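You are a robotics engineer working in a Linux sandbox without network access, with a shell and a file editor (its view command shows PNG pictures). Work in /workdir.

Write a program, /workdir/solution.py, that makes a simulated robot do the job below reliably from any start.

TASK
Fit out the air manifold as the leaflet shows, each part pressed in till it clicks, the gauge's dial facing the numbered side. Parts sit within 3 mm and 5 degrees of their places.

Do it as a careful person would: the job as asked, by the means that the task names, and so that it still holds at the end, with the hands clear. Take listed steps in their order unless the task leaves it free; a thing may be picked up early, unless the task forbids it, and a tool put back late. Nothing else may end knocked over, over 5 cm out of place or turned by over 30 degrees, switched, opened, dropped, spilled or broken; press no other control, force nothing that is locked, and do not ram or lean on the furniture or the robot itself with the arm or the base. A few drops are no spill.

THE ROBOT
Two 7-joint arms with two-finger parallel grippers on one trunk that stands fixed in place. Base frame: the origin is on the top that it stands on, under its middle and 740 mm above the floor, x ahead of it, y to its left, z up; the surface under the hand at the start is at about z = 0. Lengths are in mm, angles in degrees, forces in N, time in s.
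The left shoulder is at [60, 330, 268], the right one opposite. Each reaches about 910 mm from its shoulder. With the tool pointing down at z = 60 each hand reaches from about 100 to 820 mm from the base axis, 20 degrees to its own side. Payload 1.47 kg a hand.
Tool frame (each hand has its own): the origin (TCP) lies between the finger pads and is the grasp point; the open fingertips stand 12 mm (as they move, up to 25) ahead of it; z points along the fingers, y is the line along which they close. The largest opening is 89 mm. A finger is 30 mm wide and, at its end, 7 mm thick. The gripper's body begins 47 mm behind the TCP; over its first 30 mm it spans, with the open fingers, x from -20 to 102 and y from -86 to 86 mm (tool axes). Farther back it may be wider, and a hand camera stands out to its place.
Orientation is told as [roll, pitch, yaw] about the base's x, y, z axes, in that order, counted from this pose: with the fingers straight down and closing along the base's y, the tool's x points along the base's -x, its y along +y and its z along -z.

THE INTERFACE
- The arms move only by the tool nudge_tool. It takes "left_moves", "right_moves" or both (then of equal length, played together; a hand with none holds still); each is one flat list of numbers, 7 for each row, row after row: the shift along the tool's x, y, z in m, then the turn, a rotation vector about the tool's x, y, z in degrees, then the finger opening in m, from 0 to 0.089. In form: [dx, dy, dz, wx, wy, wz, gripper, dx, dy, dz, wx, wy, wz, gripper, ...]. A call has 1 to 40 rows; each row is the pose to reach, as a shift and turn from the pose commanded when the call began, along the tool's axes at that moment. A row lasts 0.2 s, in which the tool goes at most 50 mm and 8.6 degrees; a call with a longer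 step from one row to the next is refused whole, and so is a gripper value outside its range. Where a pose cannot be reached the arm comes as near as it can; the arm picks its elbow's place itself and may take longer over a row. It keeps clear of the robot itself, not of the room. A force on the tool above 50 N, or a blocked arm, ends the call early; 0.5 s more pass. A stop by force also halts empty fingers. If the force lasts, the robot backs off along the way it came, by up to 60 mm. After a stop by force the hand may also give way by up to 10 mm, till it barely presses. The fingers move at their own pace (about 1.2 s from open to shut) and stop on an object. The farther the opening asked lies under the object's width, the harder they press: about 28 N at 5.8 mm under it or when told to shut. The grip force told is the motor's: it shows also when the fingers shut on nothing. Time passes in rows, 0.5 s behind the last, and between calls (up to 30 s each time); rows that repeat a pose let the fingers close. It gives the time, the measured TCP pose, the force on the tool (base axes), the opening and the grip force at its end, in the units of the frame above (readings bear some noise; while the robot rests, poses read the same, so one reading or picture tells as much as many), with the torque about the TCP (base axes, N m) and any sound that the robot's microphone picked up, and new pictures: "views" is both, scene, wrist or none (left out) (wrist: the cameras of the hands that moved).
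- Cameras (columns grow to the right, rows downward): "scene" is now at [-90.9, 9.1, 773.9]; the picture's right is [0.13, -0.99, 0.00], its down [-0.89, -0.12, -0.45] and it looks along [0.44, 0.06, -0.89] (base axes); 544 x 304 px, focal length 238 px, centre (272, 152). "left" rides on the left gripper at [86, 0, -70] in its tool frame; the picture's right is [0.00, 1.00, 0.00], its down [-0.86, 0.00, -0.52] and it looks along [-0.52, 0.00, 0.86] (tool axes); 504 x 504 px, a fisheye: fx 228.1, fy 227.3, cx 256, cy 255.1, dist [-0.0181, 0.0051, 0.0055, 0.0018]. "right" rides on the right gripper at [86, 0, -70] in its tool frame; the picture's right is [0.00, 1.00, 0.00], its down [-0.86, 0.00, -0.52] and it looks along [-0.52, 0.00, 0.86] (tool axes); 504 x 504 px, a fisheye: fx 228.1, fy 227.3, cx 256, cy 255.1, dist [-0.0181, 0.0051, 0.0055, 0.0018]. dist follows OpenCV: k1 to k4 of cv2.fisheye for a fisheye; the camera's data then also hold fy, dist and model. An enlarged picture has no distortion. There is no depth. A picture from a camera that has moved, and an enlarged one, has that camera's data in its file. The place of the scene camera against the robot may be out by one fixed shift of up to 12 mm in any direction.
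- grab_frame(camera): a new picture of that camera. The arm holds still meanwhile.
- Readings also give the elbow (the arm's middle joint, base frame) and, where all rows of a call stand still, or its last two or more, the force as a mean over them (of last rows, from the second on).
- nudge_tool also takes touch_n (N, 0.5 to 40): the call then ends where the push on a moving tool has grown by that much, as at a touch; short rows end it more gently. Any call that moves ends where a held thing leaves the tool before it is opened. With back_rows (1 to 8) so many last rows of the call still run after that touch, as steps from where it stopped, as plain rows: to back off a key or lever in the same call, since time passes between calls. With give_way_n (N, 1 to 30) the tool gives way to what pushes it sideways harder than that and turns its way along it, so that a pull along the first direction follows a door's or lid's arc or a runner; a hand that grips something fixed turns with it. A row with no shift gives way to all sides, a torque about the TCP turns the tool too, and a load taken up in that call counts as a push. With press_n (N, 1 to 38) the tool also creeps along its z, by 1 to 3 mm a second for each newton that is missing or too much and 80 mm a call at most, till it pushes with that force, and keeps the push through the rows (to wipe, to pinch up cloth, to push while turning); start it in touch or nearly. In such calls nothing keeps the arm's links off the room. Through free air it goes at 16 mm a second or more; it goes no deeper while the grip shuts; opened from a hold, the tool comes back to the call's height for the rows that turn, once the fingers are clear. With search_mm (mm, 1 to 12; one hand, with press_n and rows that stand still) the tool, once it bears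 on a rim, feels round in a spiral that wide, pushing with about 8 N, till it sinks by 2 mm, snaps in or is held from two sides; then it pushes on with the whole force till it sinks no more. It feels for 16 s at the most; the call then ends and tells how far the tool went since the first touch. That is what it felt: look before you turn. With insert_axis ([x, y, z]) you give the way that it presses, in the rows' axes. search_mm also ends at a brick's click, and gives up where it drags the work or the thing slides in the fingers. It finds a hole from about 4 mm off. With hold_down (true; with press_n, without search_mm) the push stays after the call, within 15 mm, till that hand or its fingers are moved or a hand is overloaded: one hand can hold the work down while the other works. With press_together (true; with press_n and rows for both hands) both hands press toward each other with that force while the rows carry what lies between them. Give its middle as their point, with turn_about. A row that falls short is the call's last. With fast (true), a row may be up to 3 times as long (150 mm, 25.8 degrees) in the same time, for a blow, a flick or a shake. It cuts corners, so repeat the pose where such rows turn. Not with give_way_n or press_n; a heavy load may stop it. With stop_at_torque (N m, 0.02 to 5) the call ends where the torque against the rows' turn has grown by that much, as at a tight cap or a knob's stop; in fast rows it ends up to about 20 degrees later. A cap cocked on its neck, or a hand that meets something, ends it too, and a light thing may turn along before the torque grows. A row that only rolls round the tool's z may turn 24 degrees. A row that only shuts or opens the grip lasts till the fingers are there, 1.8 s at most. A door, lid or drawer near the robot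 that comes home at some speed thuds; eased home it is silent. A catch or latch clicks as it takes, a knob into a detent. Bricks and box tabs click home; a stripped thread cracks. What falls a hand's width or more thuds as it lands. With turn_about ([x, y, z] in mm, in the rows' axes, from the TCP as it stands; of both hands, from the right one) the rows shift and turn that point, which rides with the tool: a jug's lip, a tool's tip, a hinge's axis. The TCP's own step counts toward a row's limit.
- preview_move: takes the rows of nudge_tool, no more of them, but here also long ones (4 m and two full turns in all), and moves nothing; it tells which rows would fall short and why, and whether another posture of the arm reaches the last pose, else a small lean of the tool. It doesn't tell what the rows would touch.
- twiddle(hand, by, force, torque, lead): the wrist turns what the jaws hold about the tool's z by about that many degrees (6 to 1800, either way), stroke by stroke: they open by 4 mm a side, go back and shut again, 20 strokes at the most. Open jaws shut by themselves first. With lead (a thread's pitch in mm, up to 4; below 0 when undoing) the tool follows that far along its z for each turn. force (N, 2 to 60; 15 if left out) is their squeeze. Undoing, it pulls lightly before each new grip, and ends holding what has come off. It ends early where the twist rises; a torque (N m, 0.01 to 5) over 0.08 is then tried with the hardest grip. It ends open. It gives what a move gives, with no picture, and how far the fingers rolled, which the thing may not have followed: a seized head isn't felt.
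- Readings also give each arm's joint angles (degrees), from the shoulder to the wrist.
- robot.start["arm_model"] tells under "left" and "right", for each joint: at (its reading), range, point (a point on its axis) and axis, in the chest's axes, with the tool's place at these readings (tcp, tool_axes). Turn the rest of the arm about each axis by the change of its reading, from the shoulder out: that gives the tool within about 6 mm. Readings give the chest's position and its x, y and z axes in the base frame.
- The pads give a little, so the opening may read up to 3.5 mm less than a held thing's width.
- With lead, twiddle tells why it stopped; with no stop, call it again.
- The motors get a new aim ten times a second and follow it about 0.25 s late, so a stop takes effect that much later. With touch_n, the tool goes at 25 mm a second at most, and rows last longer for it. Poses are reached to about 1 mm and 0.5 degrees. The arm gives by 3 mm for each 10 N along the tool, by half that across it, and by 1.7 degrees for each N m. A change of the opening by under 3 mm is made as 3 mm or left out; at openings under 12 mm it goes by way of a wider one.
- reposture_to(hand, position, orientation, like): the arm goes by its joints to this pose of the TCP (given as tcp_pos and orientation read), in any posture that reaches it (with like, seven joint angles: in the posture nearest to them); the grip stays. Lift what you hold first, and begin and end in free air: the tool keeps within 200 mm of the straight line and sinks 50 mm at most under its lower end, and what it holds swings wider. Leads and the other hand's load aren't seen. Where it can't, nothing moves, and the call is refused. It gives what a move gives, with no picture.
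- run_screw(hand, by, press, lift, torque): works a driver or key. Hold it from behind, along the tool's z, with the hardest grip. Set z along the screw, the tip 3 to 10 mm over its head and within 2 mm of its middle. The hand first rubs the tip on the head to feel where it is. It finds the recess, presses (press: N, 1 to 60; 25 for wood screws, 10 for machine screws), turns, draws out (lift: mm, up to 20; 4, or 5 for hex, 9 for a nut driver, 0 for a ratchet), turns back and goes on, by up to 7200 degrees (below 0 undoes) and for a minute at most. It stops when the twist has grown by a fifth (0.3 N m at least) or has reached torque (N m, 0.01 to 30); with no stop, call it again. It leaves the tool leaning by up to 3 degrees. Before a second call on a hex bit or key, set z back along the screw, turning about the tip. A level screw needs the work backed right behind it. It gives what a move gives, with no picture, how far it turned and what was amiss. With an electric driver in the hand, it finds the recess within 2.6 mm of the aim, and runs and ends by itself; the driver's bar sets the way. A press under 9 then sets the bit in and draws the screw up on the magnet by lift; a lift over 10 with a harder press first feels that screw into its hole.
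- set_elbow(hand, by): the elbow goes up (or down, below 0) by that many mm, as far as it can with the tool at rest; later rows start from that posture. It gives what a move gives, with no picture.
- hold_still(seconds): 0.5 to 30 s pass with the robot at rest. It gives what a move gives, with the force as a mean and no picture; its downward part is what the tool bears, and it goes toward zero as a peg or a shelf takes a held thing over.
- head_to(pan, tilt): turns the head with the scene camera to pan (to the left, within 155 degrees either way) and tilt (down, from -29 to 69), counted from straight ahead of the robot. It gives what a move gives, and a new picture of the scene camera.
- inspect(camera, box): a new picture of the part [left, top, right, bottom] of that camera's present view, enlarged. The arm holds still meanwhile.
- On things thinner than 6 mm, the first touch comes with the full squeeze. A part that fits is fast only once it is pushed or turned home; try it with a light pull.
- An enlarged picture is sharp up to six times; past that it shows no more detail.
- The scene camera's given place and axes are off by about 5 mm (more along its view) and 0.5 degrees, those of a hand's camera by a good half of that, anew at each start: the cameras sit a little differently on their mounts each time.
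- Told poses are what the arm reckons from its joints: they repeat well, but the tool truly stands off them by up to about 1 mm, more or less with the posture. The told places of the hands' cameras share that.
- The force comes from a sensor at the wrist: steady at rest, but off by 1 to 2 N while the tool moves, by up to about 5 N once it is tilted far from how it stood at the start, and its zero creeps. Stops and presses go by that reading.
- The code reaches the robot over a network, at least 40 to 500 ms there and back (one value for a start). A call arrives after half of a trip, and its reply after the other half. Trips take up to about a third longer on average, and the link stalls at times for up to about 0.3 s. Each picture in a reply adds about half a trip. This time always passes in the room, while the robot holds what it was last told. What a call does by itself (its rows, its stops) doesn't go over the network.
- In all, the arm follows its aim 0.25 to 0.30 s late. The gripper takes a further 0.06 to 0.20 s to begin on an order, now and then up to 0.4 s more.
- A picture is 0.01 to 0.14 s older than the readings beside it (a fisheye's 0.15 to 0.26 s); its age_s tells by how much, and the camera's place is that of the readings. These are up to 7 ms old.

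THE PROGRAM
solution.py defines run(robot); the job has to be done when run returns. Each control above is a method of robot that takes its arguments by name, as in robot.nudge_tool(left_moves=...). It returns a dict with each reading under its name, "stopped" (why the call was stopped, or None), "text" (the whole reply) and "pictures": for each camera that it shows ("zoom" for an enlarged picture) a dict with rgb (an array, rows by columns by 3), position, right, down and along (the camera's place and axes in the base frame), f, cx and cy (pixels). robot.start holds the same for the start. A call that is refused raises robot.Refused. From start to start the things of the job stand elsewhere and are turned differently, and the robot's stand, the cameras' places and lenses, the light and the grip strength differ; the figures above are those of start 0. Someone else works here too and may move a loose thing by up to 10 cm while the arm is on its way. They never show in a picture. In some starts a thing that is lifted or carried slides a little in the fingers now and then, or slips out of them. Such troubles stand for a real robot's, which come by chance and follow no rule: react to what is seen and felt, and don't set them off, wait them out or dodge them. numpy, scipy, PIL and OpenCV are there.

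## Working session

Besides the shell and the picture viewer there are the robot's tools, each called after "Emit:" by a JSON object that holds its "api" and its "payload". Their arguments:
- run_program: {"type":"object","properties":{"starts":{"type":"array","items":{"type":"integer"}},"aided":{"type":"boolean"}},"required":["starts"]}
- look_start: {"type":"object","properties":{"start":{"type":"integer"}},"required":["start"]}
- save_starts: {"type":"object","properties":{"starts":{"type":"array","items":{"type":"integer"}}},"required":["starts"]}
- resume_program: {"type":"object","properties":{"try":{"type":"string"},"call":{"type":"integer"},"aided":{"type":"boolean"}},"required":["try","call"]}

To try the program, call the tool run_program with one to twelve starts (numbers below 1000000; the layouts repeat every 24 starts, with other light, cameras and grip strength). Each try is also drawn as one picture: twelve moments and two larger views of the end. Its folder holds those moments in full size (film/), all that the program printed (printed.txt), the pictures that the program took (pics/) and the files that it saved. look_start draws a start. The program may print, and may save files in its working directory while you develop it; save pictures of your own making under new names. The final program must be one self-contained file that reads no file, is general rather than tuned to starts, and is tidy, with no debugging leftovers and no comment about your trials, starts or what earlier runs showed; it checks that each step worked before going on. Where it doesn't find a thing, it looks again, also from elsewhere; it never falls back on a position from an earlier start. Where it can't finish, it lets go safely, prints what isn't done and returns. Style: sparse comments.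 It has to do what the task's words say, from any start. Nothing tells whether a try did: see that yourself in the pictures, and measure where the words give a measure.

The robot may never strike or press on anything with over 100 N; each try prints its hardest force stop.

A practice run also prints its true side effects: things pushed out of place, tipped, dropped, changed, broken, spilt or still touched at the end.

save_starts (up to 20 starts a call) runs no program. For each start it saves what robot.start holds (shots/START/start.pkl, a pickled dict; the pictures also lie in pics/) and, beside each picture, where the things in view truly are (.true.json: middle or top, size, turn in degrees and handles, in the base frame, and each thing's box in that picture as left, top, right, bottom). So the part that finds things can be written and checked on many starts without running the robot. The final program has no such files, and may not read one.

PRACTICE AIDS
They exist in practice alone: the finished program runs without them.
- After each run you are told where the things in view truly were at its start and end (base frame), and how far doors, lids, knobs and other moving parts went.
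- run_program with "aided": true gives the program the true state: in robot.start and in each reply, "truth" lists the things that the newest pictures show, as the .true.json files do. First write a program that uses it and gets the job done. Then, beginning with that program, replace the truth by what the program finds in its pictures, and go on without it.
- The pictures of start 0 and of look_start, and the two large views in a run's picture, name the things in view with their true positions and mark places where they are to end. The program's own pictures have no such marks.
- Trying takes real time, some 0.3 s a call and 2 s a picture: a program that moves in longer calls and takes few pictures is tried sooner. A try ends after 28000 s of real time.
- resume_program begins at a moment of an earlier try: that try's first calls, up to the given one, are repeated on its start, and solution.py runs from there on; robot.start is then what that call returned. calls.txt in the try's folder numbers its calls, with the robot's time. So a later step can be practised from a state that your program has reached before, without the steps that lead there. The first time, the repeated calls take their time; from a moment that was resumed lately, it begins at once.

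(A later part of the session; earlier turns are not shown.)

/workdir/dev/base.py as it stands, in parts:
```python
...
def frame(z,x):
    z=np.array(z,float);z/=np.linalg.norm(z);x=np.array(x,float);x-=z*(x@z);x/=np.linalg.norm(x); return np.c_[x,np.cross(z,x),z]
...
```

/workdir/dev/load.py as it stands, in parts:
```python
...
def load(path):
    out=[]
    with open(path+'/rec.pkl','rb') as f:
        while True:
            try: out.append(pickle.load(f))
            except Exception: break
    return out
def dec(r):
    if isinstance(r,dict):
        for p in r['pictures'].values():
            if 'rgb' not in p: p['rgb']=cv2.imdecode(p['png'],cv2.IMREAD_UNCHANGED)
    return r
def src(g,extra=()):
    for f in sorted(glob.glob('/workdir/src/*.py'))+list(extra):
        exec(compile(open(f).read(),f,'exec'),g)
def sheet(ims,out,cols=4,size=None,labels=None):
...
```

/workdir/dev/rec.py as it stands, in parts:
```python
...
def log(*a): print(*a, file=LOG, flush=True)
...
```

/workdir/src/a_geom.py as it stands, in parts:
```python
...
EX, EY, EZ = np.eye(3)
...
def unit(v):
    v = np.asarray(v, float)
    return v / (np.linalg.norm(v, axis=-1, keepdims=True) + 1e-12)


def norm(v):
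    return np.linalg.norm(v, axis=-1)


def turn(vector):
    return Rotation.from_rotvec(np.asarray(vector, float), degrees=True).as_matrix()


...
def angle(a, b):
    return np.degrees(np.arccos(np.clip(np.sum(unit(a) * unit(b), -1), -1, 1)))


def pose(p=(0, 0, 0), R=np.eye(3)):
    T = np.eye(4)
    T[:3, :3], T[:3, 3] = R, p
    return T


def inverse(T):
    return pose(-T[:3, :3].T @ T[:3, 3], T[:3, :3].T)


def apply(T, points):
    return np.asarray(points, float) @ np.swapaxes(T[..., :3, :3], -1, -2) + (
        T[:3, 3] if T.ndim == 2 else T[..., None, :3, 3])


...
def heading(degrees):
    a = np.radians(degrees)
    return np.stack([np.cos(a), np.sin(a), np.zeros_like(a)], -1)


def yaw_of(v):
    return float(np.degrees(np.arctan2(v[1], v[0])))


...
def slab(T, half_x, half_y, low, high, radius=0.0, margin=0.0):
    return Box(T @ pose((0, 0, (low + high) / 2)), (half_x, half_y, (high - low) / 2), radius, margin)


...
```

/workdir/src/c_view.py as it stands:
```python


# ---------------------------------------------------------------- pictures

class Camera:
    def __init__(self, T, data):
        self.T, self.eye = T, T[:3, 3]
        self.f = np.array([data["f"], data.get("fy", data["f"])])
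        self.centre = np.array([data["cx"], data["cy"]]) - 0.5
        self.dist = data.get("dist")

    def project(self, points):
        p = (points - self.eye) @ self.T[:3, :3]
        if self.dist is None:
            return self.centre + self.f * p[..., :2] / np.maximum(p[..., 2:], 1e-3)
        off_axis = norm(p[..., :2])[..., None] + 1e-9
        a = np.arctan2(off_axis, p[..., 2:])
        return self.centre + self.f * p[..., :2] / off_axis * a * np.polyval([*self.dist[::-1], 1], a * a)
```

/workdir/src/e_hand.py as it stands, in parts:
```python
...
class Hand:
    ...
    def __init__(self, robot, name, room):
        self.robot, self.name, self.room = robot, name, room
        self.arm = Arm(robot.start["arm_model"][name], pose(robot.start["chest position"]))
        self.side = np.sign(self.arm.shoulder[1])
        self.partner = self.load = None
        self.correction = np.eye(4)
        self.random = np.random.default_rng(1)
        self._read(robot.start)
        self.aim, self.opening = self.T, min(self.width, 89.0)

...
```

View /tmp/a.png

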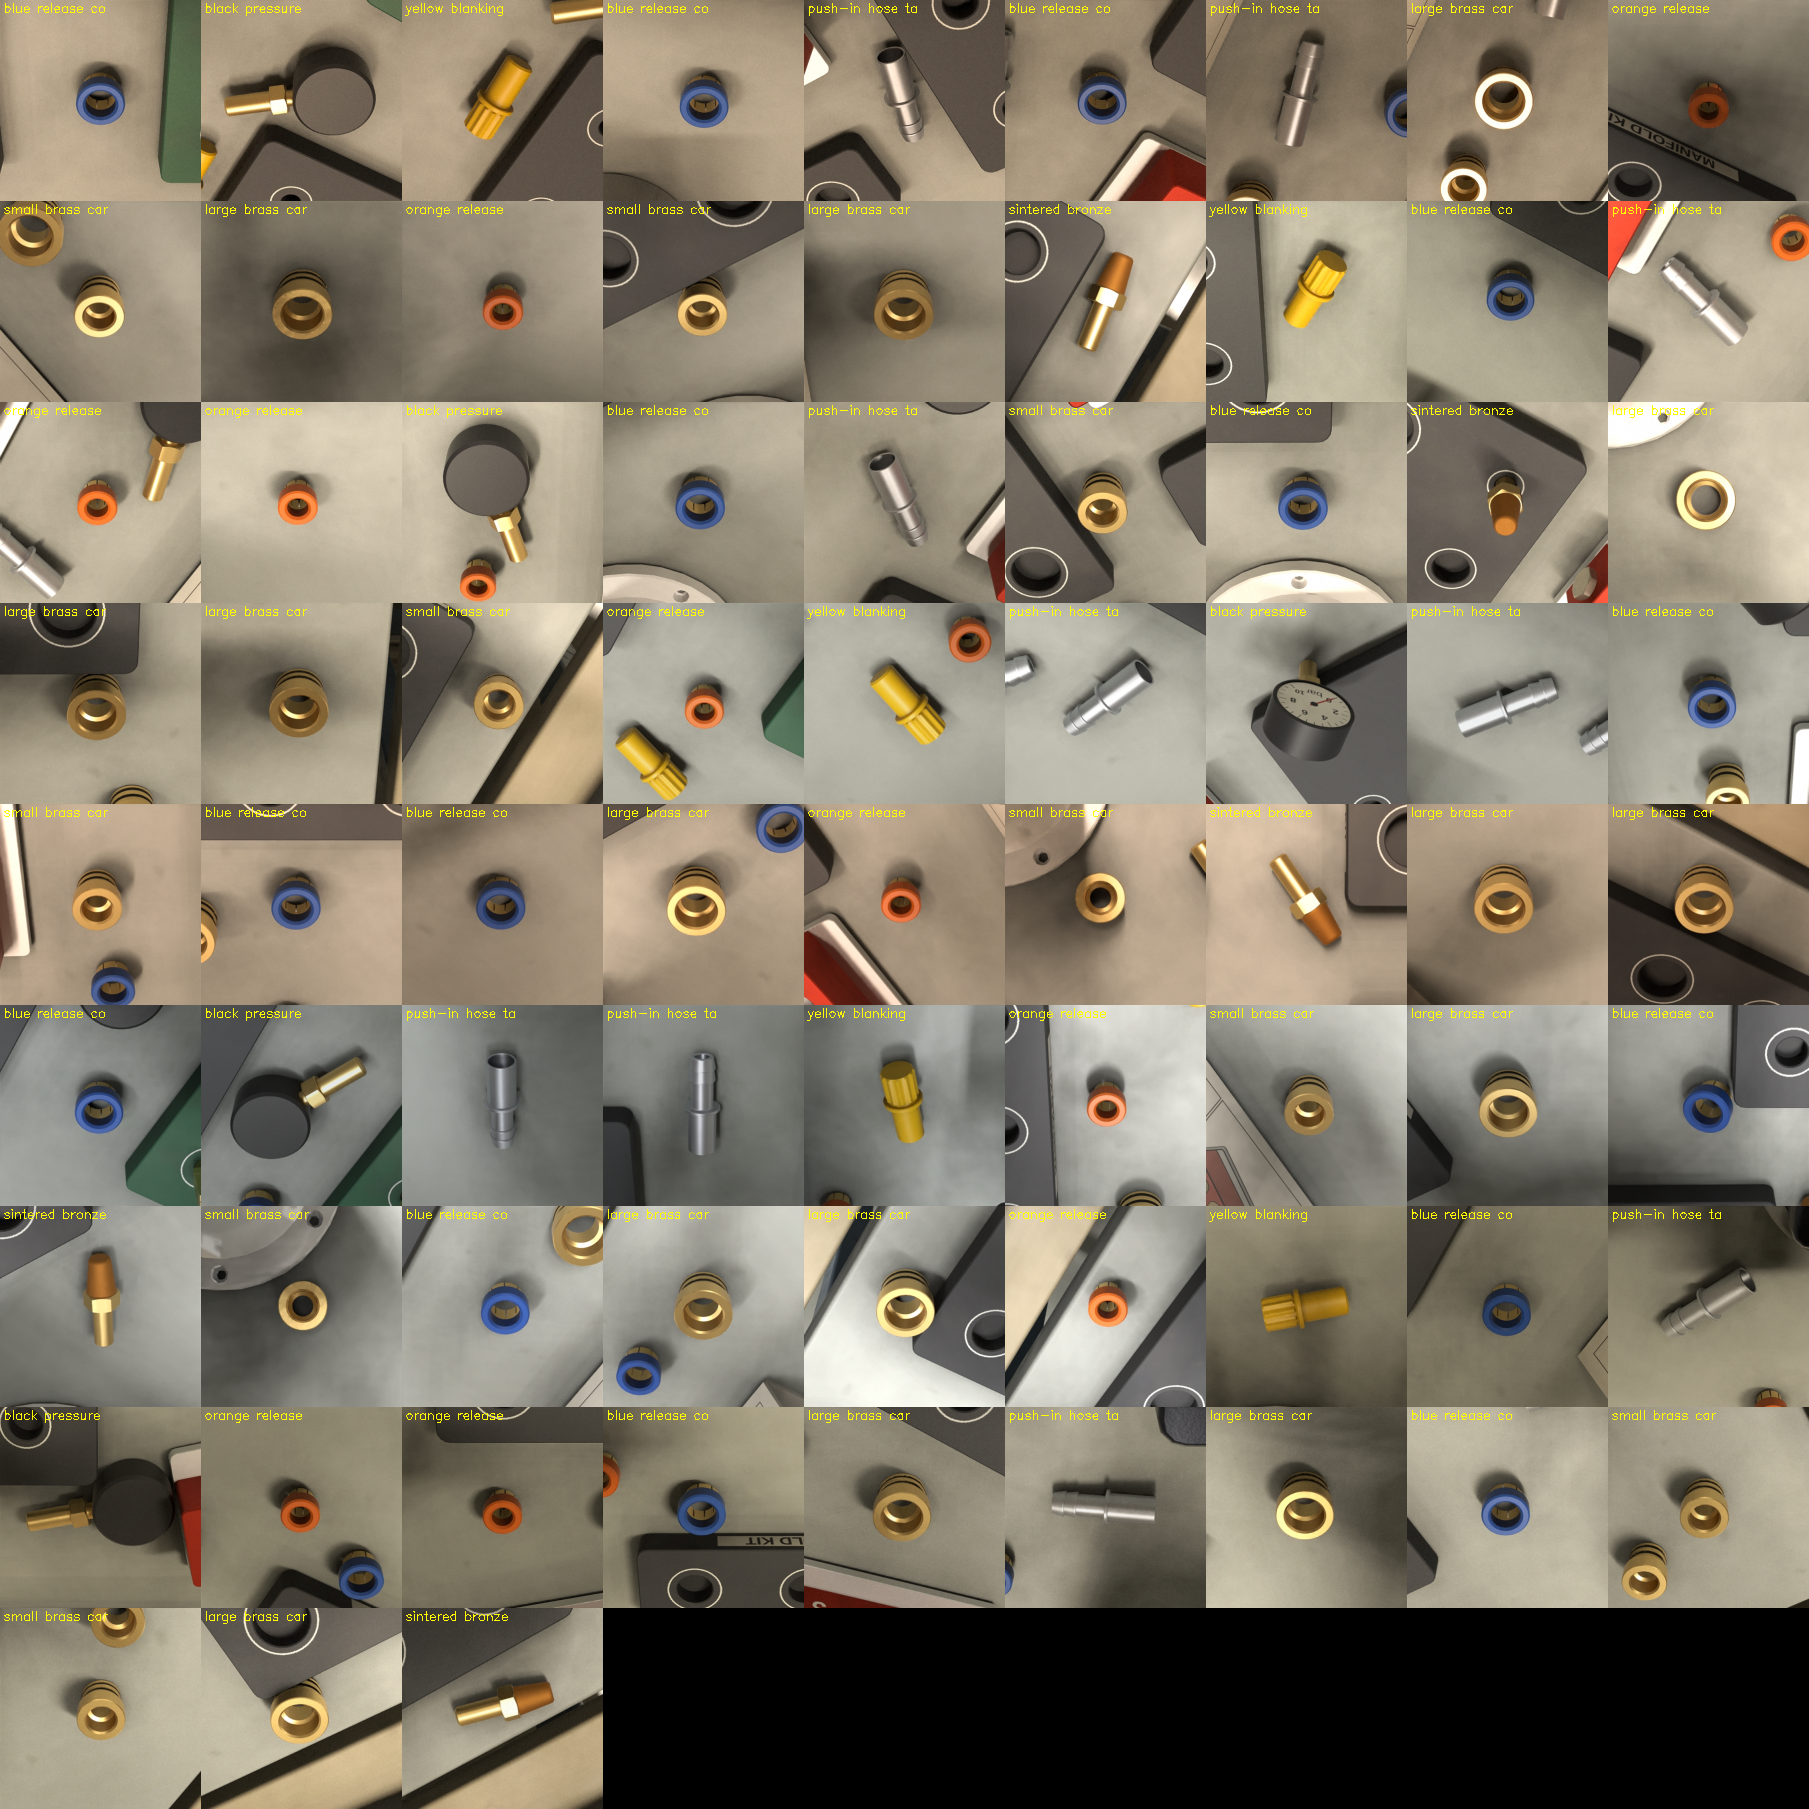

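```bash
cd /workdir; cat > /tmp/t.py <<'E'
import sys; sys.path.insert(0,'/workdir/dev')
from load import *
import pickle
ims=[];lab=[]
for run in ('003','004','005','008','009','010','011'):
    try: P=pickle.load(open(f'runs/{run}_start0/pics.pkl','rb'))
    except Exception as e: continue
    for i,p in enumerate(P):
        if p['cam']=='zoom' and p['pic']['rgb'].shape[0]==504: ims.append(p['pic']['rgb']); lab.append(f"{run}:{i} {p['tag']} {p['pic']['f']:.0f}")
print(len(ims))
sheet(ims,'/tmp/a.png',9,0.36,lab)
E
python3 /tmp/t.py
```

```text
30
```

View /tmp/a.png

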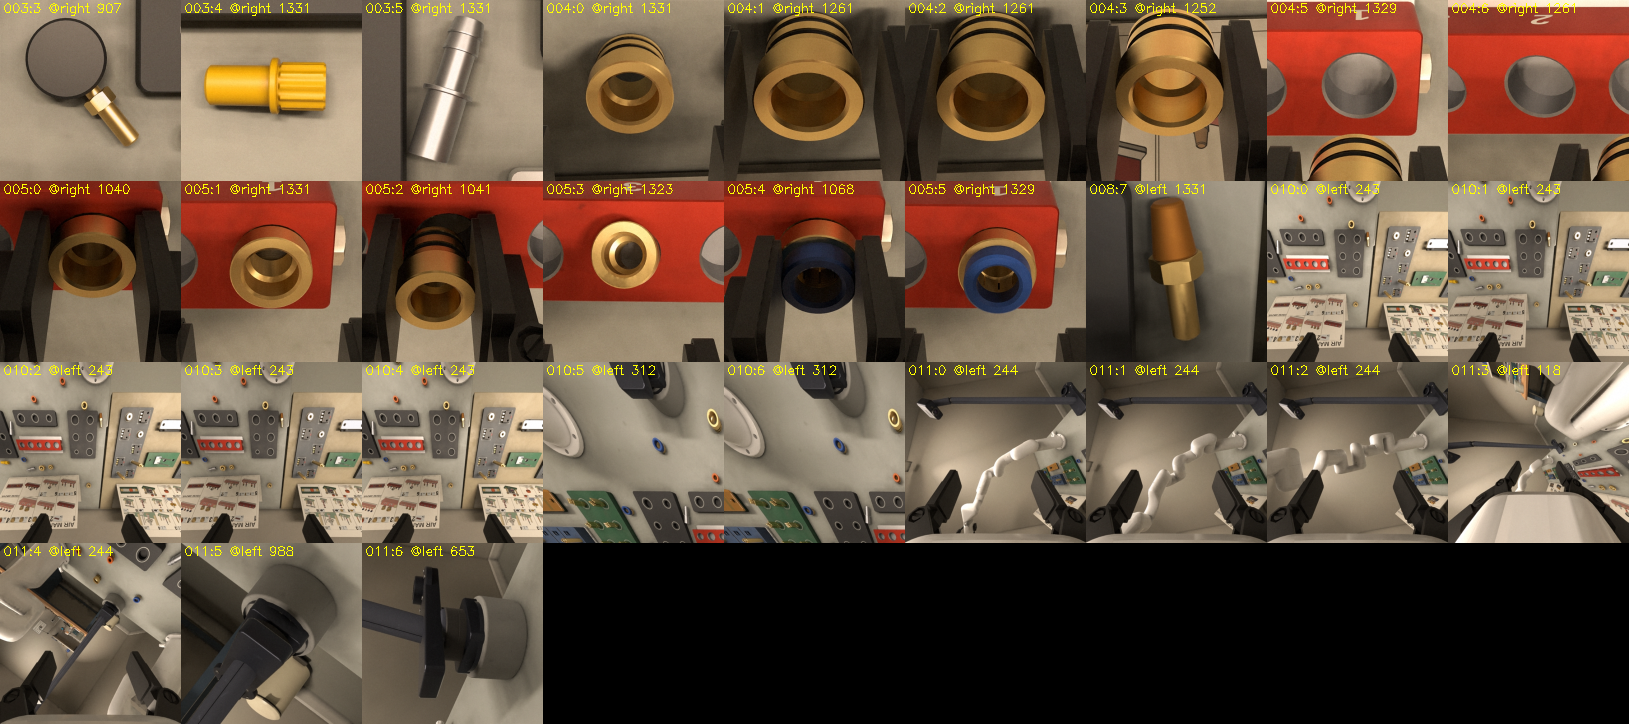

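```bash
cd /workdir; cat > /tmp/t.py <<'E'
import sys; sys.path.insert(0,'/workdir/dev')
from load import *
src(globals())
def cam(p): return Camera(pose(p['position'],np.column_stack([p[k] for k in('right','down','along')])),p)
def onz(c,uv,z):
    d=c.T[:3,:3]@np.r_[(np.array(uv)-c.centre)/c.f,1]; return c.eye+d*(z-c.eye[2])/d[2]
def rect(p,a,b,L,W=13,S=20):
    c=cam(p); ax=unit(b-a); s=unit(np.cross(ax,c.eye-a))
    h,r=np.meshgrid(np.arange(-3,L,1/S),np.arange(-W,W,1/S))
    uv=c.project(a+h[...,None]*ax+r[...,None]*s).astype(np.float32)
    im=cv2.remap(p['rgb'],uv[...,0],uv[...,1],cv2.INTER_CUBIC)
    for x in range(0,int(L)):
        X=int((x+3)*S); cv2.line(im,(X,W*S-(12 if x%5==0 else 5)),(X,W*S+(12 if x%5==0 else 5)),(0,255,255),1)
        if x%5==0:
            cv2.putText(im,str(x),(X-6,W*S+28),0,0.45,(0,255,255),1)
            for y in range(-W+1,W): cv2.line(im,(X-(6 if y%5==0 else 2),(y+W)*S),(X+(6 if y%5==0 else 2),(y+W)*S),(0,0,255),1)
    return im
P=pickle.load(open('runs/003_start0/pics.pkl','rb')); Q=pickle.load(open('runs/008_start0/pics.pkl','rb'))
out=[]
for p,a,za,b,zb,L in ((P[3]['pic'],(361,383),10,(183,164),10,78),(P[4]['pic'],(69,243),7.3,(403,238),12.3,50),(P[5]['pic'],(183,444),11.7,(300,10),6.3,56),(Q[7]['pic'],(278,442),8,(222,47),8,55)):
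    c=cam(p); out.append(rect(p,onz(c,a,za),onz(c,b,zb),L,11)); print(c.eye)
sheet(out,'/tmp/a.png',1)
E
python3 /tmp/t.py
```

```text
[ 378.9 -221.2  178.6]
[ 406.4 -147.4  179.6]
[256.  -49.4 179.5]
[168.7 361.2 165.9]
```

View /tmp/a.png

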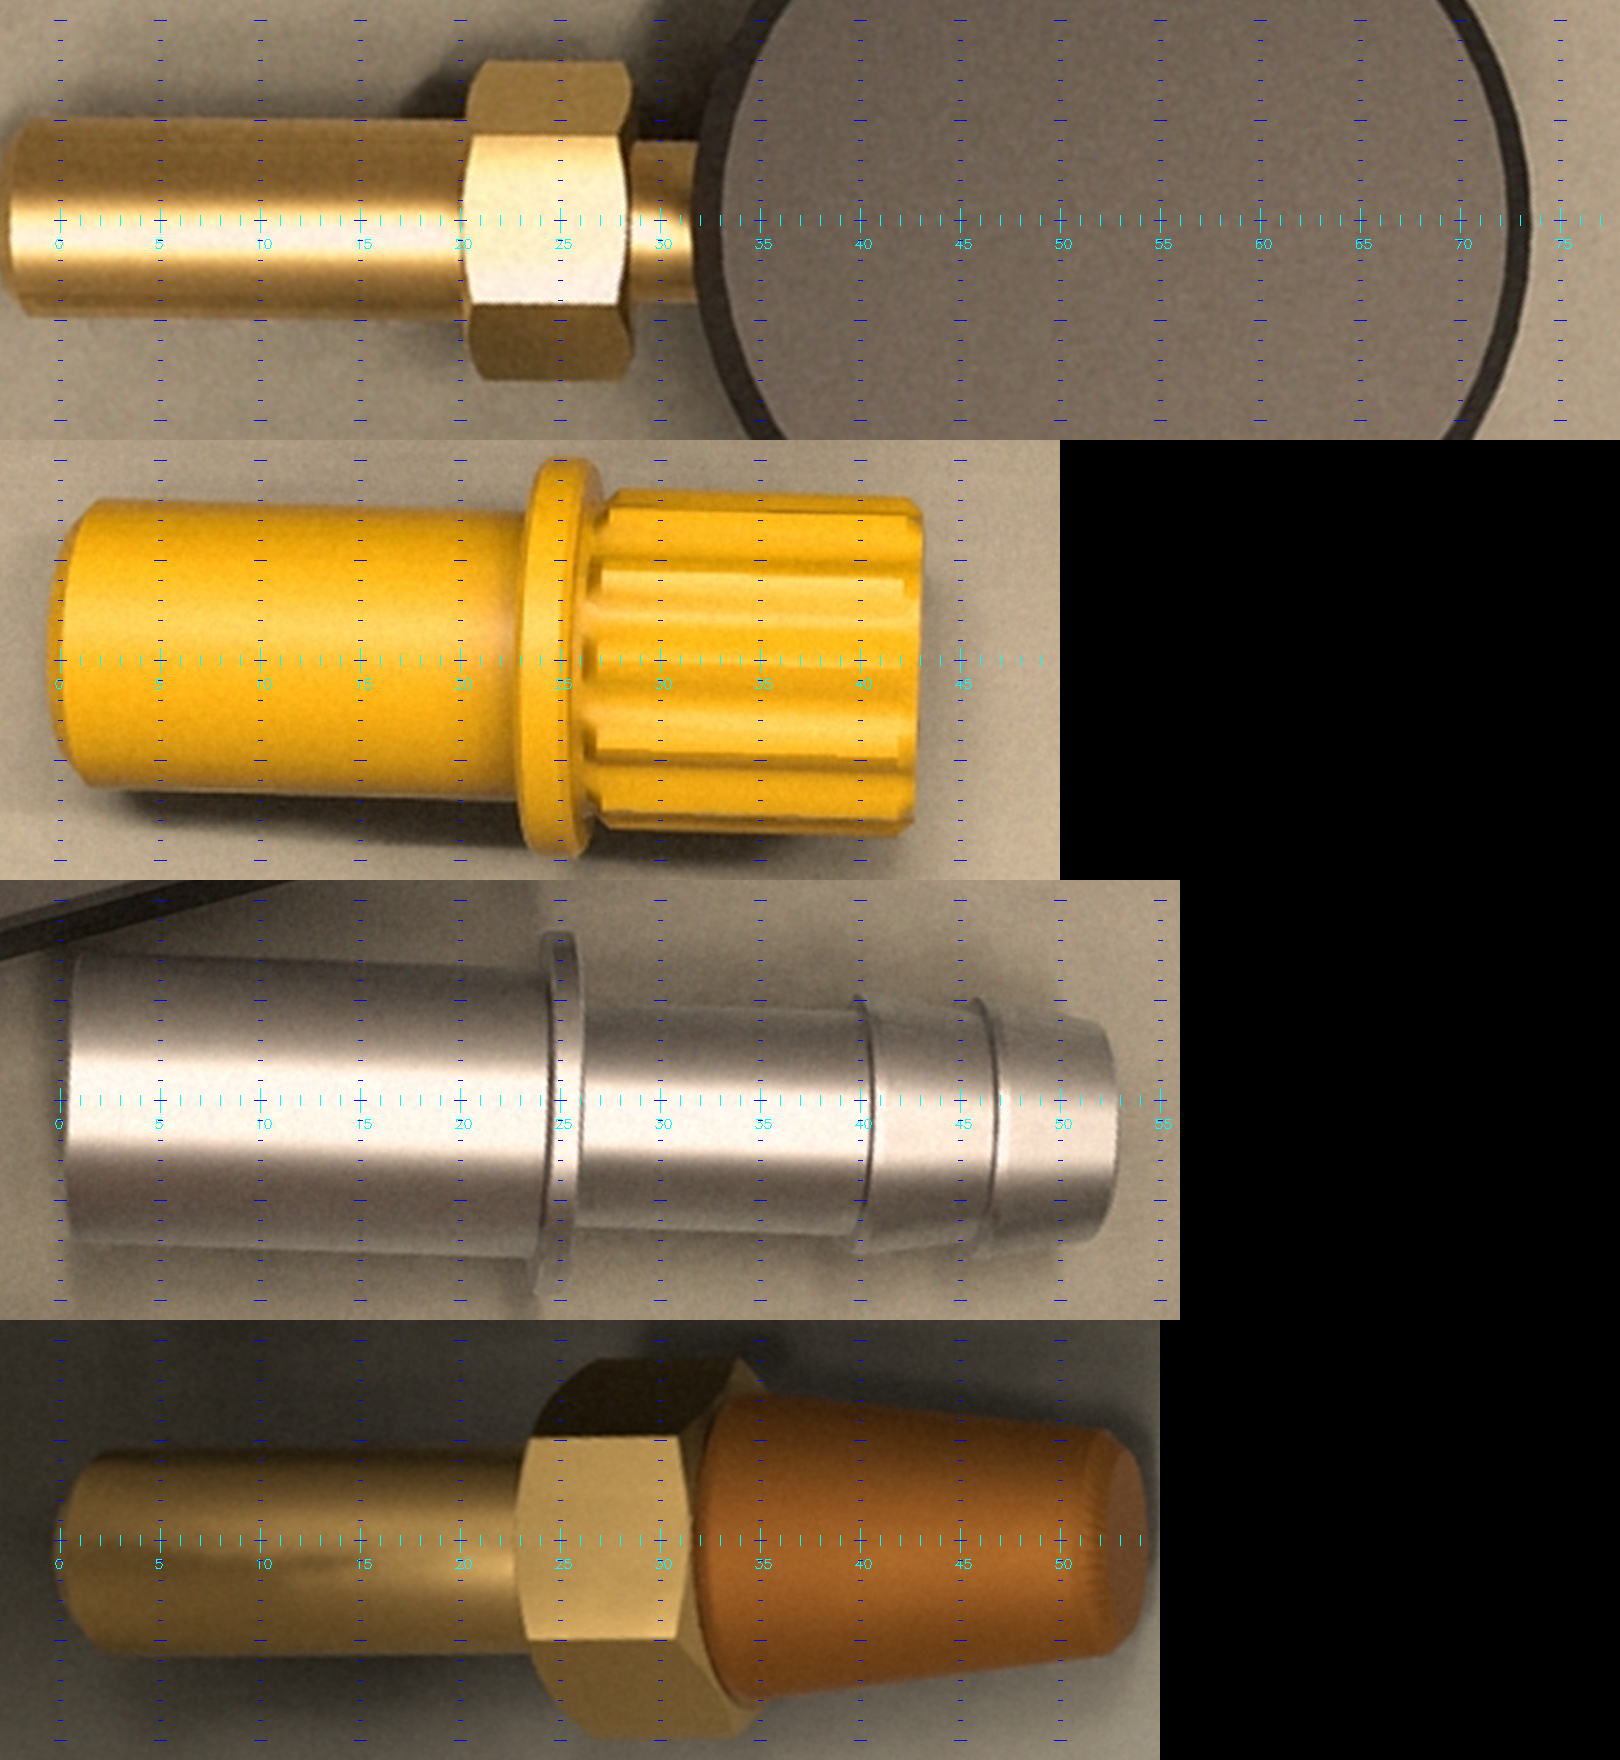

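```bash
cd /workdir; cat > /tmp/t.py <<'E'
import sys; sys.path.insert(0,'/workdir/dev')
from load import *
src(globals())
def cam(p): return Camera(pose(p['position'],np.column_stack([p[k] for k in('right','down','along')])),p)
def onz(c,uv,z):
    d=c.T[:3,:3]@np.r_[(np.array(uv)-c.centre)/c.f,1]; return c.eye+d*(z-c.eye[2])/d[2]
L=load('runs/015_start1'); out=[]; lab=[]
L+=load('runs/015_start3')
seen={}
for n,k,r,tag in L:
    if n=='inspect' and tag.startswith('part') and ('cartridge' in tag or 'collet' in tag):
        name=tag[5:].split('[')[0]
        p=dec(r)['pictures']['zoom']; c=cam(p); H=23 if 'cart' in name else 17
        X=np.array(eval('['+tag.split('[')[1].split(']')[0]+']')); X[2]=H
        vert=angle(c.eye-X,EZ)<10
        seen[name,vert]=seen.get((name,vert),0)+1
        if seen[name,vert]>2: continue
        S=11; f=unit((c.eye-X)*(1,1,0)) if not vert else EX; s=np.cross(EZ,f)
        a,b=np.meshgrid(np.arange(-18,18,1/S),np.arange(-18,28,1/S))
        uv=c.project(X+a[...,None]*s+b[...,None]*f).astype(np.float32)
        im=cv2.remap(p['rgb'],uv[...,0],uv[...,1],cv2.INTER_CUBIC)
        out.append(im); lab.append(name[:12]+' %.0f'%angle(c.eye-X,EZ))
sheet(out,'/tmp/a.png',4,None,lab)
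E
python3 /tmp/t.py
```

```text
(no output)
```

View /tmp/a.png

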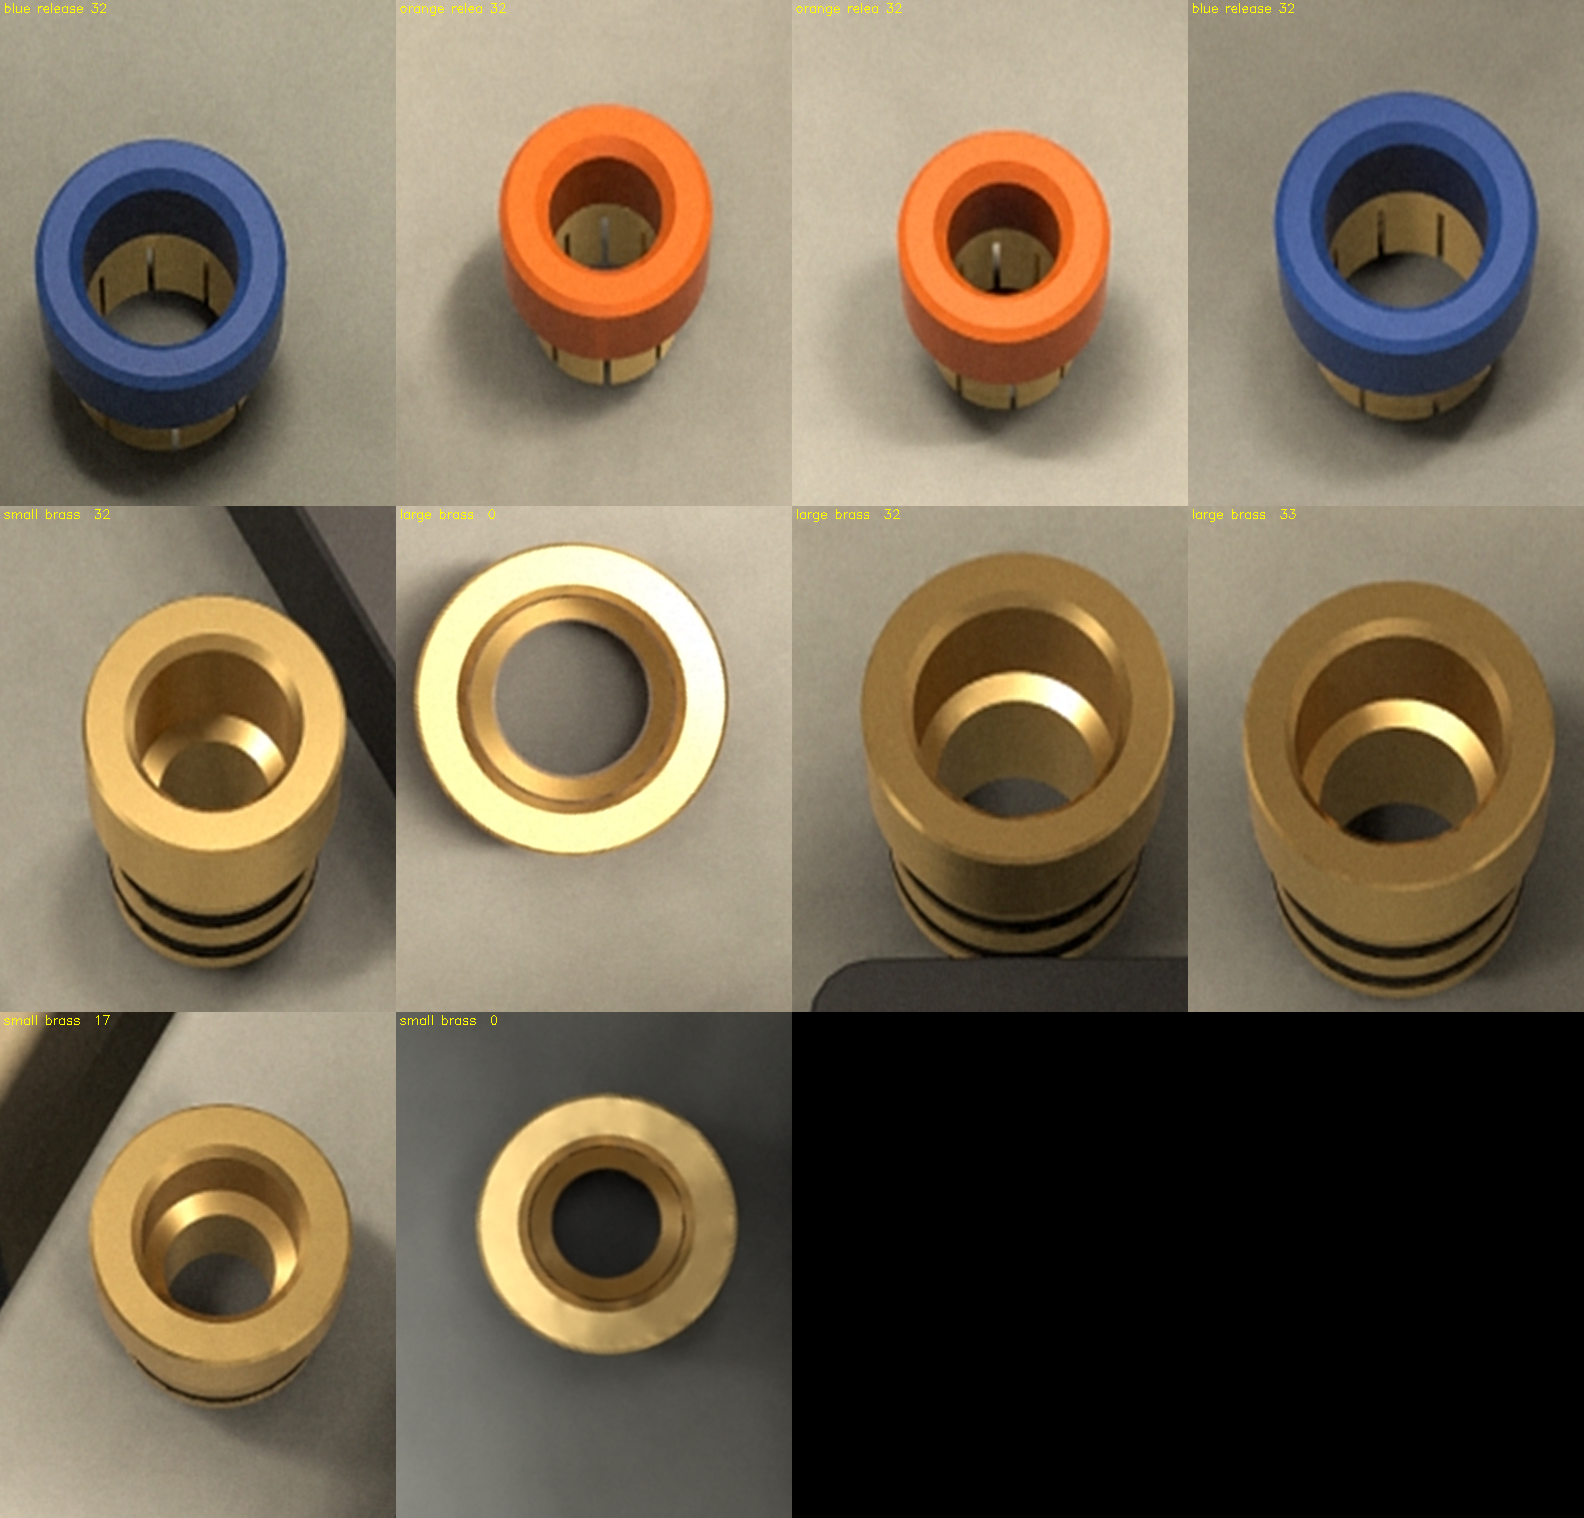

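```bash
cd /workdir; cat > src/c_shape.py <<'E'


# ---------------------------------------------------------------- the shapes of things

ANY, BRASS, BLUE, ORANGE, YELLOW, BRONZE, RED, STEEL, BLACK, PAPER = range(10)


def circle(radius, height, spacing):
    around = heading(np.linspace(0, 360, int(2 * np.pi * radius / spacing) + 4, endpoint=False))
    return radius * around + height * EZ, np.cross(EZ, around)


class Turned:
    """A body of revolution. Each corner of its outline is (radius, height, paint up to the next corner),
    with a last 0 where the corner makes no visible edge."""

    def __init__(self, *outline, T=np.eye(4)):
        self.T = T
        self.corners = np.array([c[:2] for c in outline], float)
        self.sides = np.roll(self.corners, -1, 0) - self.corners
        self.normals = unit(self.sides[:, ::-1] * (1, -1))
        rims = [circle(*c[:2], 2.0) for c in outline if c[0] and len(c) == 3]
        self.rims = [np.vstack(r) for r in zip(*rims)]
        spots = []
        for corner, side, normal, (_, _, paint, *_) in zip(self.corners, self.sides, self.normals, outline):
            count = int(round(norm(side) / 3.5))
            for share in (np.arange(count) + 0.5) / max(count, 1) if paint else ():
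                points, along = circle(*corner + share * side, 3.5)
                spots.append(np.c_[points, normal[0] * np.cross(along, EZ) + normal[1] * EZ, [paint] * len(points)])
        self.spots = np.vstack(spots)
        self.solid = np.zeros((int(self.corners[:, 1].max() * 10) + 40, int(self.corners[:, 0].max() * 10) + 20), "u1")
        mirrored = [np.round(self.corners * (s, 1) * 10 + (0, 20)).astype(np.int32) for s in (1, -1)]
        self.solid = cv2.erode(cv2.fillPoly(self.solid, mirrored[:1]), np.ones((3, 3))) > 0

    def contains(self, points):
        row = np.clip(points[..., 2] * 10 + 20.5, 0, self.solid.shape[0] - 1).astype(int)
        return self.solid[row, np.minimum(norm(points[..., :2]) * 10 + 0.5, self.solid.shape[1] - 1).astype(int)]

    def edges(self, eye):
        points, along = [self.rims[0]], [self.rims[1]]
        for (r, h), side, (out, up) in zip(self.corners, self.sides, self.normals):
            facing = (r - up / max(out, 1e-6) * (eye[2] - h)) / (norm(eye[:2]) + 1e-6)
            if out > 0.5 and abs(facing) < 1 and side[1] > 2:
                share = (np.arange(side[1] // 1.5) + 0.5)[:, None] / (side[1] // 1.5)
                for radial in heading(yaw_of(eye) + np.degrees(np.arccos(facing)) * np.array([1, -1])):
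                    line = side[0] * radial + side[1] * EZ
                    points.append(r * radial + h * EZ + share * line)
                    along.append(np.tile(unit(line), (len(share), 1)))
        return np.vstack(points), np.vstack(along)


class Plate:
    """A box seen from above: the outline of its top face, and holes (x, y, radius) in it."""

    def __init__(self, half_x, half_y, height, paint, holes=(), spacing=4.0, T=np.eye(4)):
        self.T, self.box = T, slab(pose(), half_x, half_y, 0, height)
        rims = [(points + (x, y, 0), along) for x, y, r in holes for points, along in [circle(r, height, spacing / 2)]]
        for along, across, length, offset in ((EX, EY, half_x, half_y), (EY, EX, half_y, half_x)):
            line = np.linspace(5 - length, length - 5, int(2 * length / spacing))[:, None] * along + height * EZ
            rims += [(line + s * offset * across, np.tile(along, (len(line), 1))) for s in (1, -1)]
        self.rims = [np.vstack(r) for r in zip(*rims)]
        grid = np.stack(np.meshgrid(*(np.linspace(4 - h, h - 4, int(h / spacing) + 2) for h in (half_x, half_y))), -1)
        grid = grid.reshape(-1, 2)
        for x, y, r in holes:
            grid = grid[norm(grid - (x, y)) > r + 2]
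        self.spots = np.c_[grid, np.tile((height, 0, 0, 1, paint), (len(grid), 1))]

    def contains(self, points):
        return (np.abs(points - self.box.T[:3, 3]) < self.box.half - 0.2).all(-1)

    def edges(self, eye):
        return self.rims


Features = namedtuple("Features", "edges along spots paints")


def features(bodies, T, eye):
    """The edge points and the painted spots of the bodies that face the eye unhidden, in the base frame."""
    frames = [T @ body.T for body in bodies]
    edges, along, spots, paints = [], [], [], []
    for body, F in zip(bodies, frames):
        own_eye = apply(inverse(F), eye)
        points, tangents = body.edges(own_eye)
        facing = body.spots[(unit(own_eye - body.spots[:, :3]) * body.spots[:, 3:6]).sum(1) > 0.35]
        edges.append(apply(F, points))
        along.append(tangents @ F[:3, :3].T)
        spots.append(apply(F, facing[:, :3]))
        paints.append(facing[:, 6].astype(int))
    edges, along, spots, paints = map(np.concatenate, (edges, along, spots, paints))
    points = np.vstack([edges, spots])
    rays = points[:, None] + unit(eye - points)[:, None] * np.geomspace(0.6, 45, 16)[:, None]
    seen = ~np.any([body.contains(apply(inverse(F), rays)).any(1) for body, F in zip(bodies, frames)], 0)
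    edge_seen, spot_seen = seen[:len(edges)], seen[len(edges):]
    return Features(edges[edge_seen], along[edge_seen], spots[spot_seen], paints[spot_seen])


def cartridge(r):
    return [Turned((r - 2.6, 0, ANY, 0), (r - 1.7, 0.9, BRASS), (r - 1.7, 2.6, ANY), (r - 1.7, 4.6, BRASS),
                   (r - 1.7, 7.6, ANY), (r - 1.7, 9.6, BRASS), (r - 1.7, 14, BRASS, 0), (r, 14, BRASS),
                   (r, 22.6, ANY), (r - 0.4, 23, BRASS, 0), (r - 3.7, 23, ANY), (r - 4.5, 22.2, BRASS),
                   (r - 4.5, 13.5, ANY), (r - 6.8, 11.2, BRASS), (r - 6.8, 0, ANY))]


def collet(r, paint):
    return [Turned((r - 2.7, 0, ANY, 0), (r - 2.2, 0.5, BRASS), (r - 2.2, 9, ANY, 0), (r, 9, paint),
                   (r, 16.2, ANY), (r - 0.8, 17, paint), (r - 3.3, 17, ANY), (r - 4.5, 15.8, paint),
                   (r - 4.5, 9, BRASS), (r - 4.5, 0, ANY))]


HOSE_TAIL = [Turned((6.0, 0, ANY), (7.1, 0, STEEL), (7.1, 23.4, ANY), (9, 23.4, ANY), (9, 25, ANY), (5.6, 25, STEEL),
                    (5.6, 39, ANY, 0), (6.4, 39, STEEL), (5.6, 45, ANY, 0), (6.4, 45, STEEL), (5.3, 51, ANY),
                    (4, 51, ANY), (4, 24, ANY, 0), (6, 22, ANY, 0))]
STOPPER = [Turned((0, 0, YELLOW), (5.9, 0, ANY), (7.1, 1.2, YELLOW, 0), (7.1, 23, YELLOW), (10, 23, YELLOW),
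                  (10, 26, ANY), (8.5, 26, YELLOW, 0), (8.5, 41.5, ANY), (8, 42, YELLOW, 0), (0, 42, ANY))]
SILENCER = [Turned((0, 0, BRASS), (4, 0, ANY), (5, 1, BRASS, 0), (5, 23, BRASS, 0), (8.6, 23, BRASS), (8.6, 31, ANY),
                   (7.5, 31, BRONZE, 0), (5.5, 48, ANY), (4.5, 49, BRONZE, 0), (0, 49, ANY))]
# The gauge's dial faces along its y.
GAUGE = [Turned((0, 0, BRASS), (4, 0, ANY), (5, 1, BRASS, 0), (5, 23, BRASS, 0), (7.5, 23, BRASS), (7.5, 31, ANY),
                (4, 31, BRASS, 0), (4, 36, ANY, 0), (0, 36, ANY)),
         Turned((0, 0, BLACK), (18.5, 0, ANY), (19.5, 1, BLACK), (19.5, 20, ANY), (17.5, 20, PAPER), (0, 20, ANY),
                T=pose((0, -10, 54.5), turn(EX * -90)))]
E
git mv 2>/dev/null; mv src/c_view.py src/d_view.py; cat >> src/d_view.py <<'E'

    def on_level(self, pixels, height):
        rays = np.concatenate([(pixels - self.centre) / self.f, np.ones_like(pixels[..., :1])], -1) @ self.T[:3, :3].T
        return self.eye + rays * (height - self.eye[2]) / np.minimum(rays[..., 2:], -1e-3)

    def grain(self, point):
        """The size of a pixel at that point, in mm."""
        return norm(point - self.eye) / self.f[0]


def sample(image, pixels):
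    maps = pixels.astype(np.float32)
    return cv2.remap(image, maps[..., 0], maps[..., 1], cv2.INTER_LINEAR, borderMode=cv2.BORDER_REPLICATE)


class View(Camera):
    """An undistorted picture; `usable` is false where the robot hides the room."""

    def __init__(self, picture, correction=np.eye(4)):
        told = pose(picture["position"], np.column_stack([picture[k] for k in ("right", "down", "along")]))
        super().__init__(correction @ told, picture)
        self.rgb = picture["rgb"]
        self.shade = cv2.GaussianBlur(np.log(self.rgb.astype(np.float32) + 12), (0, 0), 0.7)
        self.usable = np.ones(self.rgb.shape[:2], "u1")

    def sees(self, points):
        column, row = np.moveaxis(np.round(self.project(points)).astype(int), -1, 0)
        height, width = self.usable.shape
        inside = (column > 1) & (column < width - 2) & (row > 1) & (row < height - 2)
        return inside & (self.usable[row * inside, column * inside] > 0)

    def normals(self, points, along):
        return unit(self.project(points + 0.05 * along) - self.project(points))[:, ::-1] * (1, -1)

    def nearest_edges(self, points, along, reach):
        """Looks across each expected edge for a step in the picture: its pixel, the way across, and a weight."""
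        pixels, across = self.project(points), self.normals(points, along)
        offsets = np.linspace(-1, 1, 41) * (2 * reach + 2)
        lines = pixels[:, None] + across[:, None] * offsets[:, None]
        tangent = across[:, None, ::-1] * (1, -1)
        step = np.mean([sample(self.shade, lines + s * tangent + 0.7 * across[:, None])
                        - sample(self.shade, lines + s * tangent - 0.7 * across[:, None]) for s in (-1.5, 0, 1.5)], 0)
        step = norm(step)
        before, here, after = step[:, :-2], step[:, 1:-1], step[:, 2:]
        merit = (here > before) * (here >= after) * here ** 2 / (here ** 2 + 0.012) \
            * np.exp(-0.5 * (offsets[1:-1] / reach) ** 2)
        best = (np.arange(len(points)), merit.argmax(1))
        bend = np.minimum(before + after - 2 * here, -1e-6)[best]
        found = offsets[1:-1][best[1]] + np.clip(0.5 * (before - after)[best] / bend, -1, 1) * (offsets[1] - offsets[0])
        return pixels + across * found[:, None], across, merit[best]


def nudged(T, change, centre):
    """Shifts a pose by change[:3] and turns it by change[3:] about the centre."""
    R = turn(change[3:])
    return pose(centre + change[:3] + R @ (T[:3, 3] - centre), R @ T[:3, :3])


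def solve(residuals, spread):
    """One least squares step for parameters that are expected to lie within `spread` of zero."""
    base = residuals(np.zeros(len(spread)))
    J = np.column_stack([(residuals(0.01 * s * e) - base) / 0.01 for s, e in zip(spread, np.eye(len(spread)))])
    return J, base


def refine(views, bodies, T, freedom, reach=1.5, centre=EZ * 10):
    """Pulls a shape's edges onto the pictures' edges. `freedom` has a row for each way that it may move:
    the shift and turn that would be no surprise. Returns the pose and the share of edges that were found."""
    start, centre, amounts = T, apply(T, centre), np.zeros(len(freedom))
    for window in np.geomspace(reach, 0.15, 8):
        matches = []
        for view in views:
            edges, along, _, _ = features(bodies, T, view.eye)
            seen = view.sees(edges)
            if seen.sum() > 8:
                width = max(window / view.grain(centre), 0.8)
                pixels, across, merit = view.nearest_edges(edges[seen], along[seen], width)
                matches.append((view, apply(inverse(T), edges[seen]), pixels, across * (merit / width)[:, None], merit))
        if not matches:
            return T, 0.0

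        def misses(a):
            P = nudged(start, a @ freedom, centre)
            return np.concatenate([((v.project(apply(P, p)) - u) * n).sum(1) for v, p, u, n, _ in matches])

        base = misses(amounts)
        J = np.column_stack([(misses(amounts + 0.01 * e) - base) / 0.01 for e in np.eye(len(amounts))])
        amounts = amounts - np.linalg.solve(J.T @ J + np.eye(len(amounts)), J.T @ base + amounts)
        T = nudged(start, amounts @ freedom, centre)
    return T, float(np.concatenate([m[-1] for m in matches]).mean())
E
cat > dev/lib.py <<'E'
import sys; sys.path.insert(0,'/workdir/dev')
from load import *
src(globals())
def overlay(v,bodies,T,crop=None,zoom=1,im=None):
    f=features(bodies,T,v.eye); im=v.rgb if im is None else im
    c=v.project(f.edges.mean(0)); o=np.zeros(2)
    if crop:
        o=np.round(c-crop); im=cv2.getRectSubPix(v.rgb,(2*crop,2*crop),tuple(o+crop-0.5))
    im=cv2.resize(im,None,fx=zoom,fy=zoom,interpolation=cv2.INTER_CUBIC)
    for u,s in zip(v.project(f.edges),v.sees(f.edges)):
        cv2.circle(im,tuple(np.round(((u-o+0.5)*zoom-0.5)*8).astype(int)),8,(0,255,0) if s else (255,0,255),-1,cv2.LINE_AA,3)
    return im
E
cat > /tmp/t.py <<'E'
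exec(open('/workdir/dev/lib.py').read())
import time
M={'large':(cartridge(14.1),23),'small':(cartridge(11.85),23),'blue ':(collet(11.7,BLUE),17),'orang':(collet(9.6,ORANGE),17)}
out=[];lab=[];seen={}
for run in ('runs/015_start1','runs/015_start8'):
  for n,k,r,tag in load(run):
    if n=='inspect' and tag[5:10] in M:
        seen[tag[5:10]]=seen.get(tag[5:10],0)+1
        if seen[tag[5:10]]>3: continue
        v=View(dec(r)['pictures']['zoom']); B,H=M[tag[5:10]]
        X=np.array(eval('['+tag.split('[')[1].split(']')[0]+']')); X[2]=0
        t=time.time()
        res=[refine([v],B,pose(X+(dx,dy,0)),np.eye(6)[:2]*5) for dx in(-2.5,0,2.5) for dy in(-2.5,0,2.5)]
        T,s=max(res,key=lambda a:a[1]); print(tag[5:10],T[:3,3]-X,round(s,2),[round(a[1],2) for a in res],round((time.time()-t)/9,3))
        out.append(overlay(v,B,T,100,2))
sheet(out,'/tmp/a.png',4)
E
python3 /tmp/t.py
```

```text
Traceback (most recent call last):
  File "/tmp/t.py", line 1, in <module>
    exec(open('/workdir/dev/lib.py').read())
    ~~~~^^^^^^^^^^^^^^^^^^^^^^^^^^^^^^^^^^^^
  File "<string>", line 3, in <module>
  File "/workdir/dev/load.py", line 17, in src
    exec(compile(open(f).read(),f,'exec'),g)
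    ~~~~^^^^^^^^^^^^^^^^^^^^^^^^^^^^^^^^^^^^
  File "/workdir/src/c_shape.py", line 111, in <module>
    HOSE_TAIL = [Turned((6.0, 0, ANY), (7.1, 0, STEEL), (7.1, 23.4, ANY), (9, 23.4, ANY), (9, 25, ANY), (5.6, 25, STEEL),
                 ~~~~~~^^^^^^^^^^^^^^^^^^^^^^^^^^^^^^^^^^^^^^^^^^^^^^^^^^^^^^^^^^^^^^^^^^^^^^^^^^^^^^^^^^^^^^^^^^^^^^^^^^
  File "/workdir/src/c_shape.py", line 33, in __init__
    self.solid = cv2.erode(cv2.fillPoly(self.solid, mirrored[:1]), np.ones((3, 3))) > 0
                           ~~~~~~~~~~~~^^^^^^^^^^^^^^^^^^^^^^^^^^
cv2.error: OpenCV(4.12.0) :-1: error: (-5:Bad argument) in function 'fillPoly'
> Overload resolution failed:
>  - fillPoly() missing required argument 'color' (pos 3)
>  - fillPoly() missing required argument 'color' (pos 3)
```

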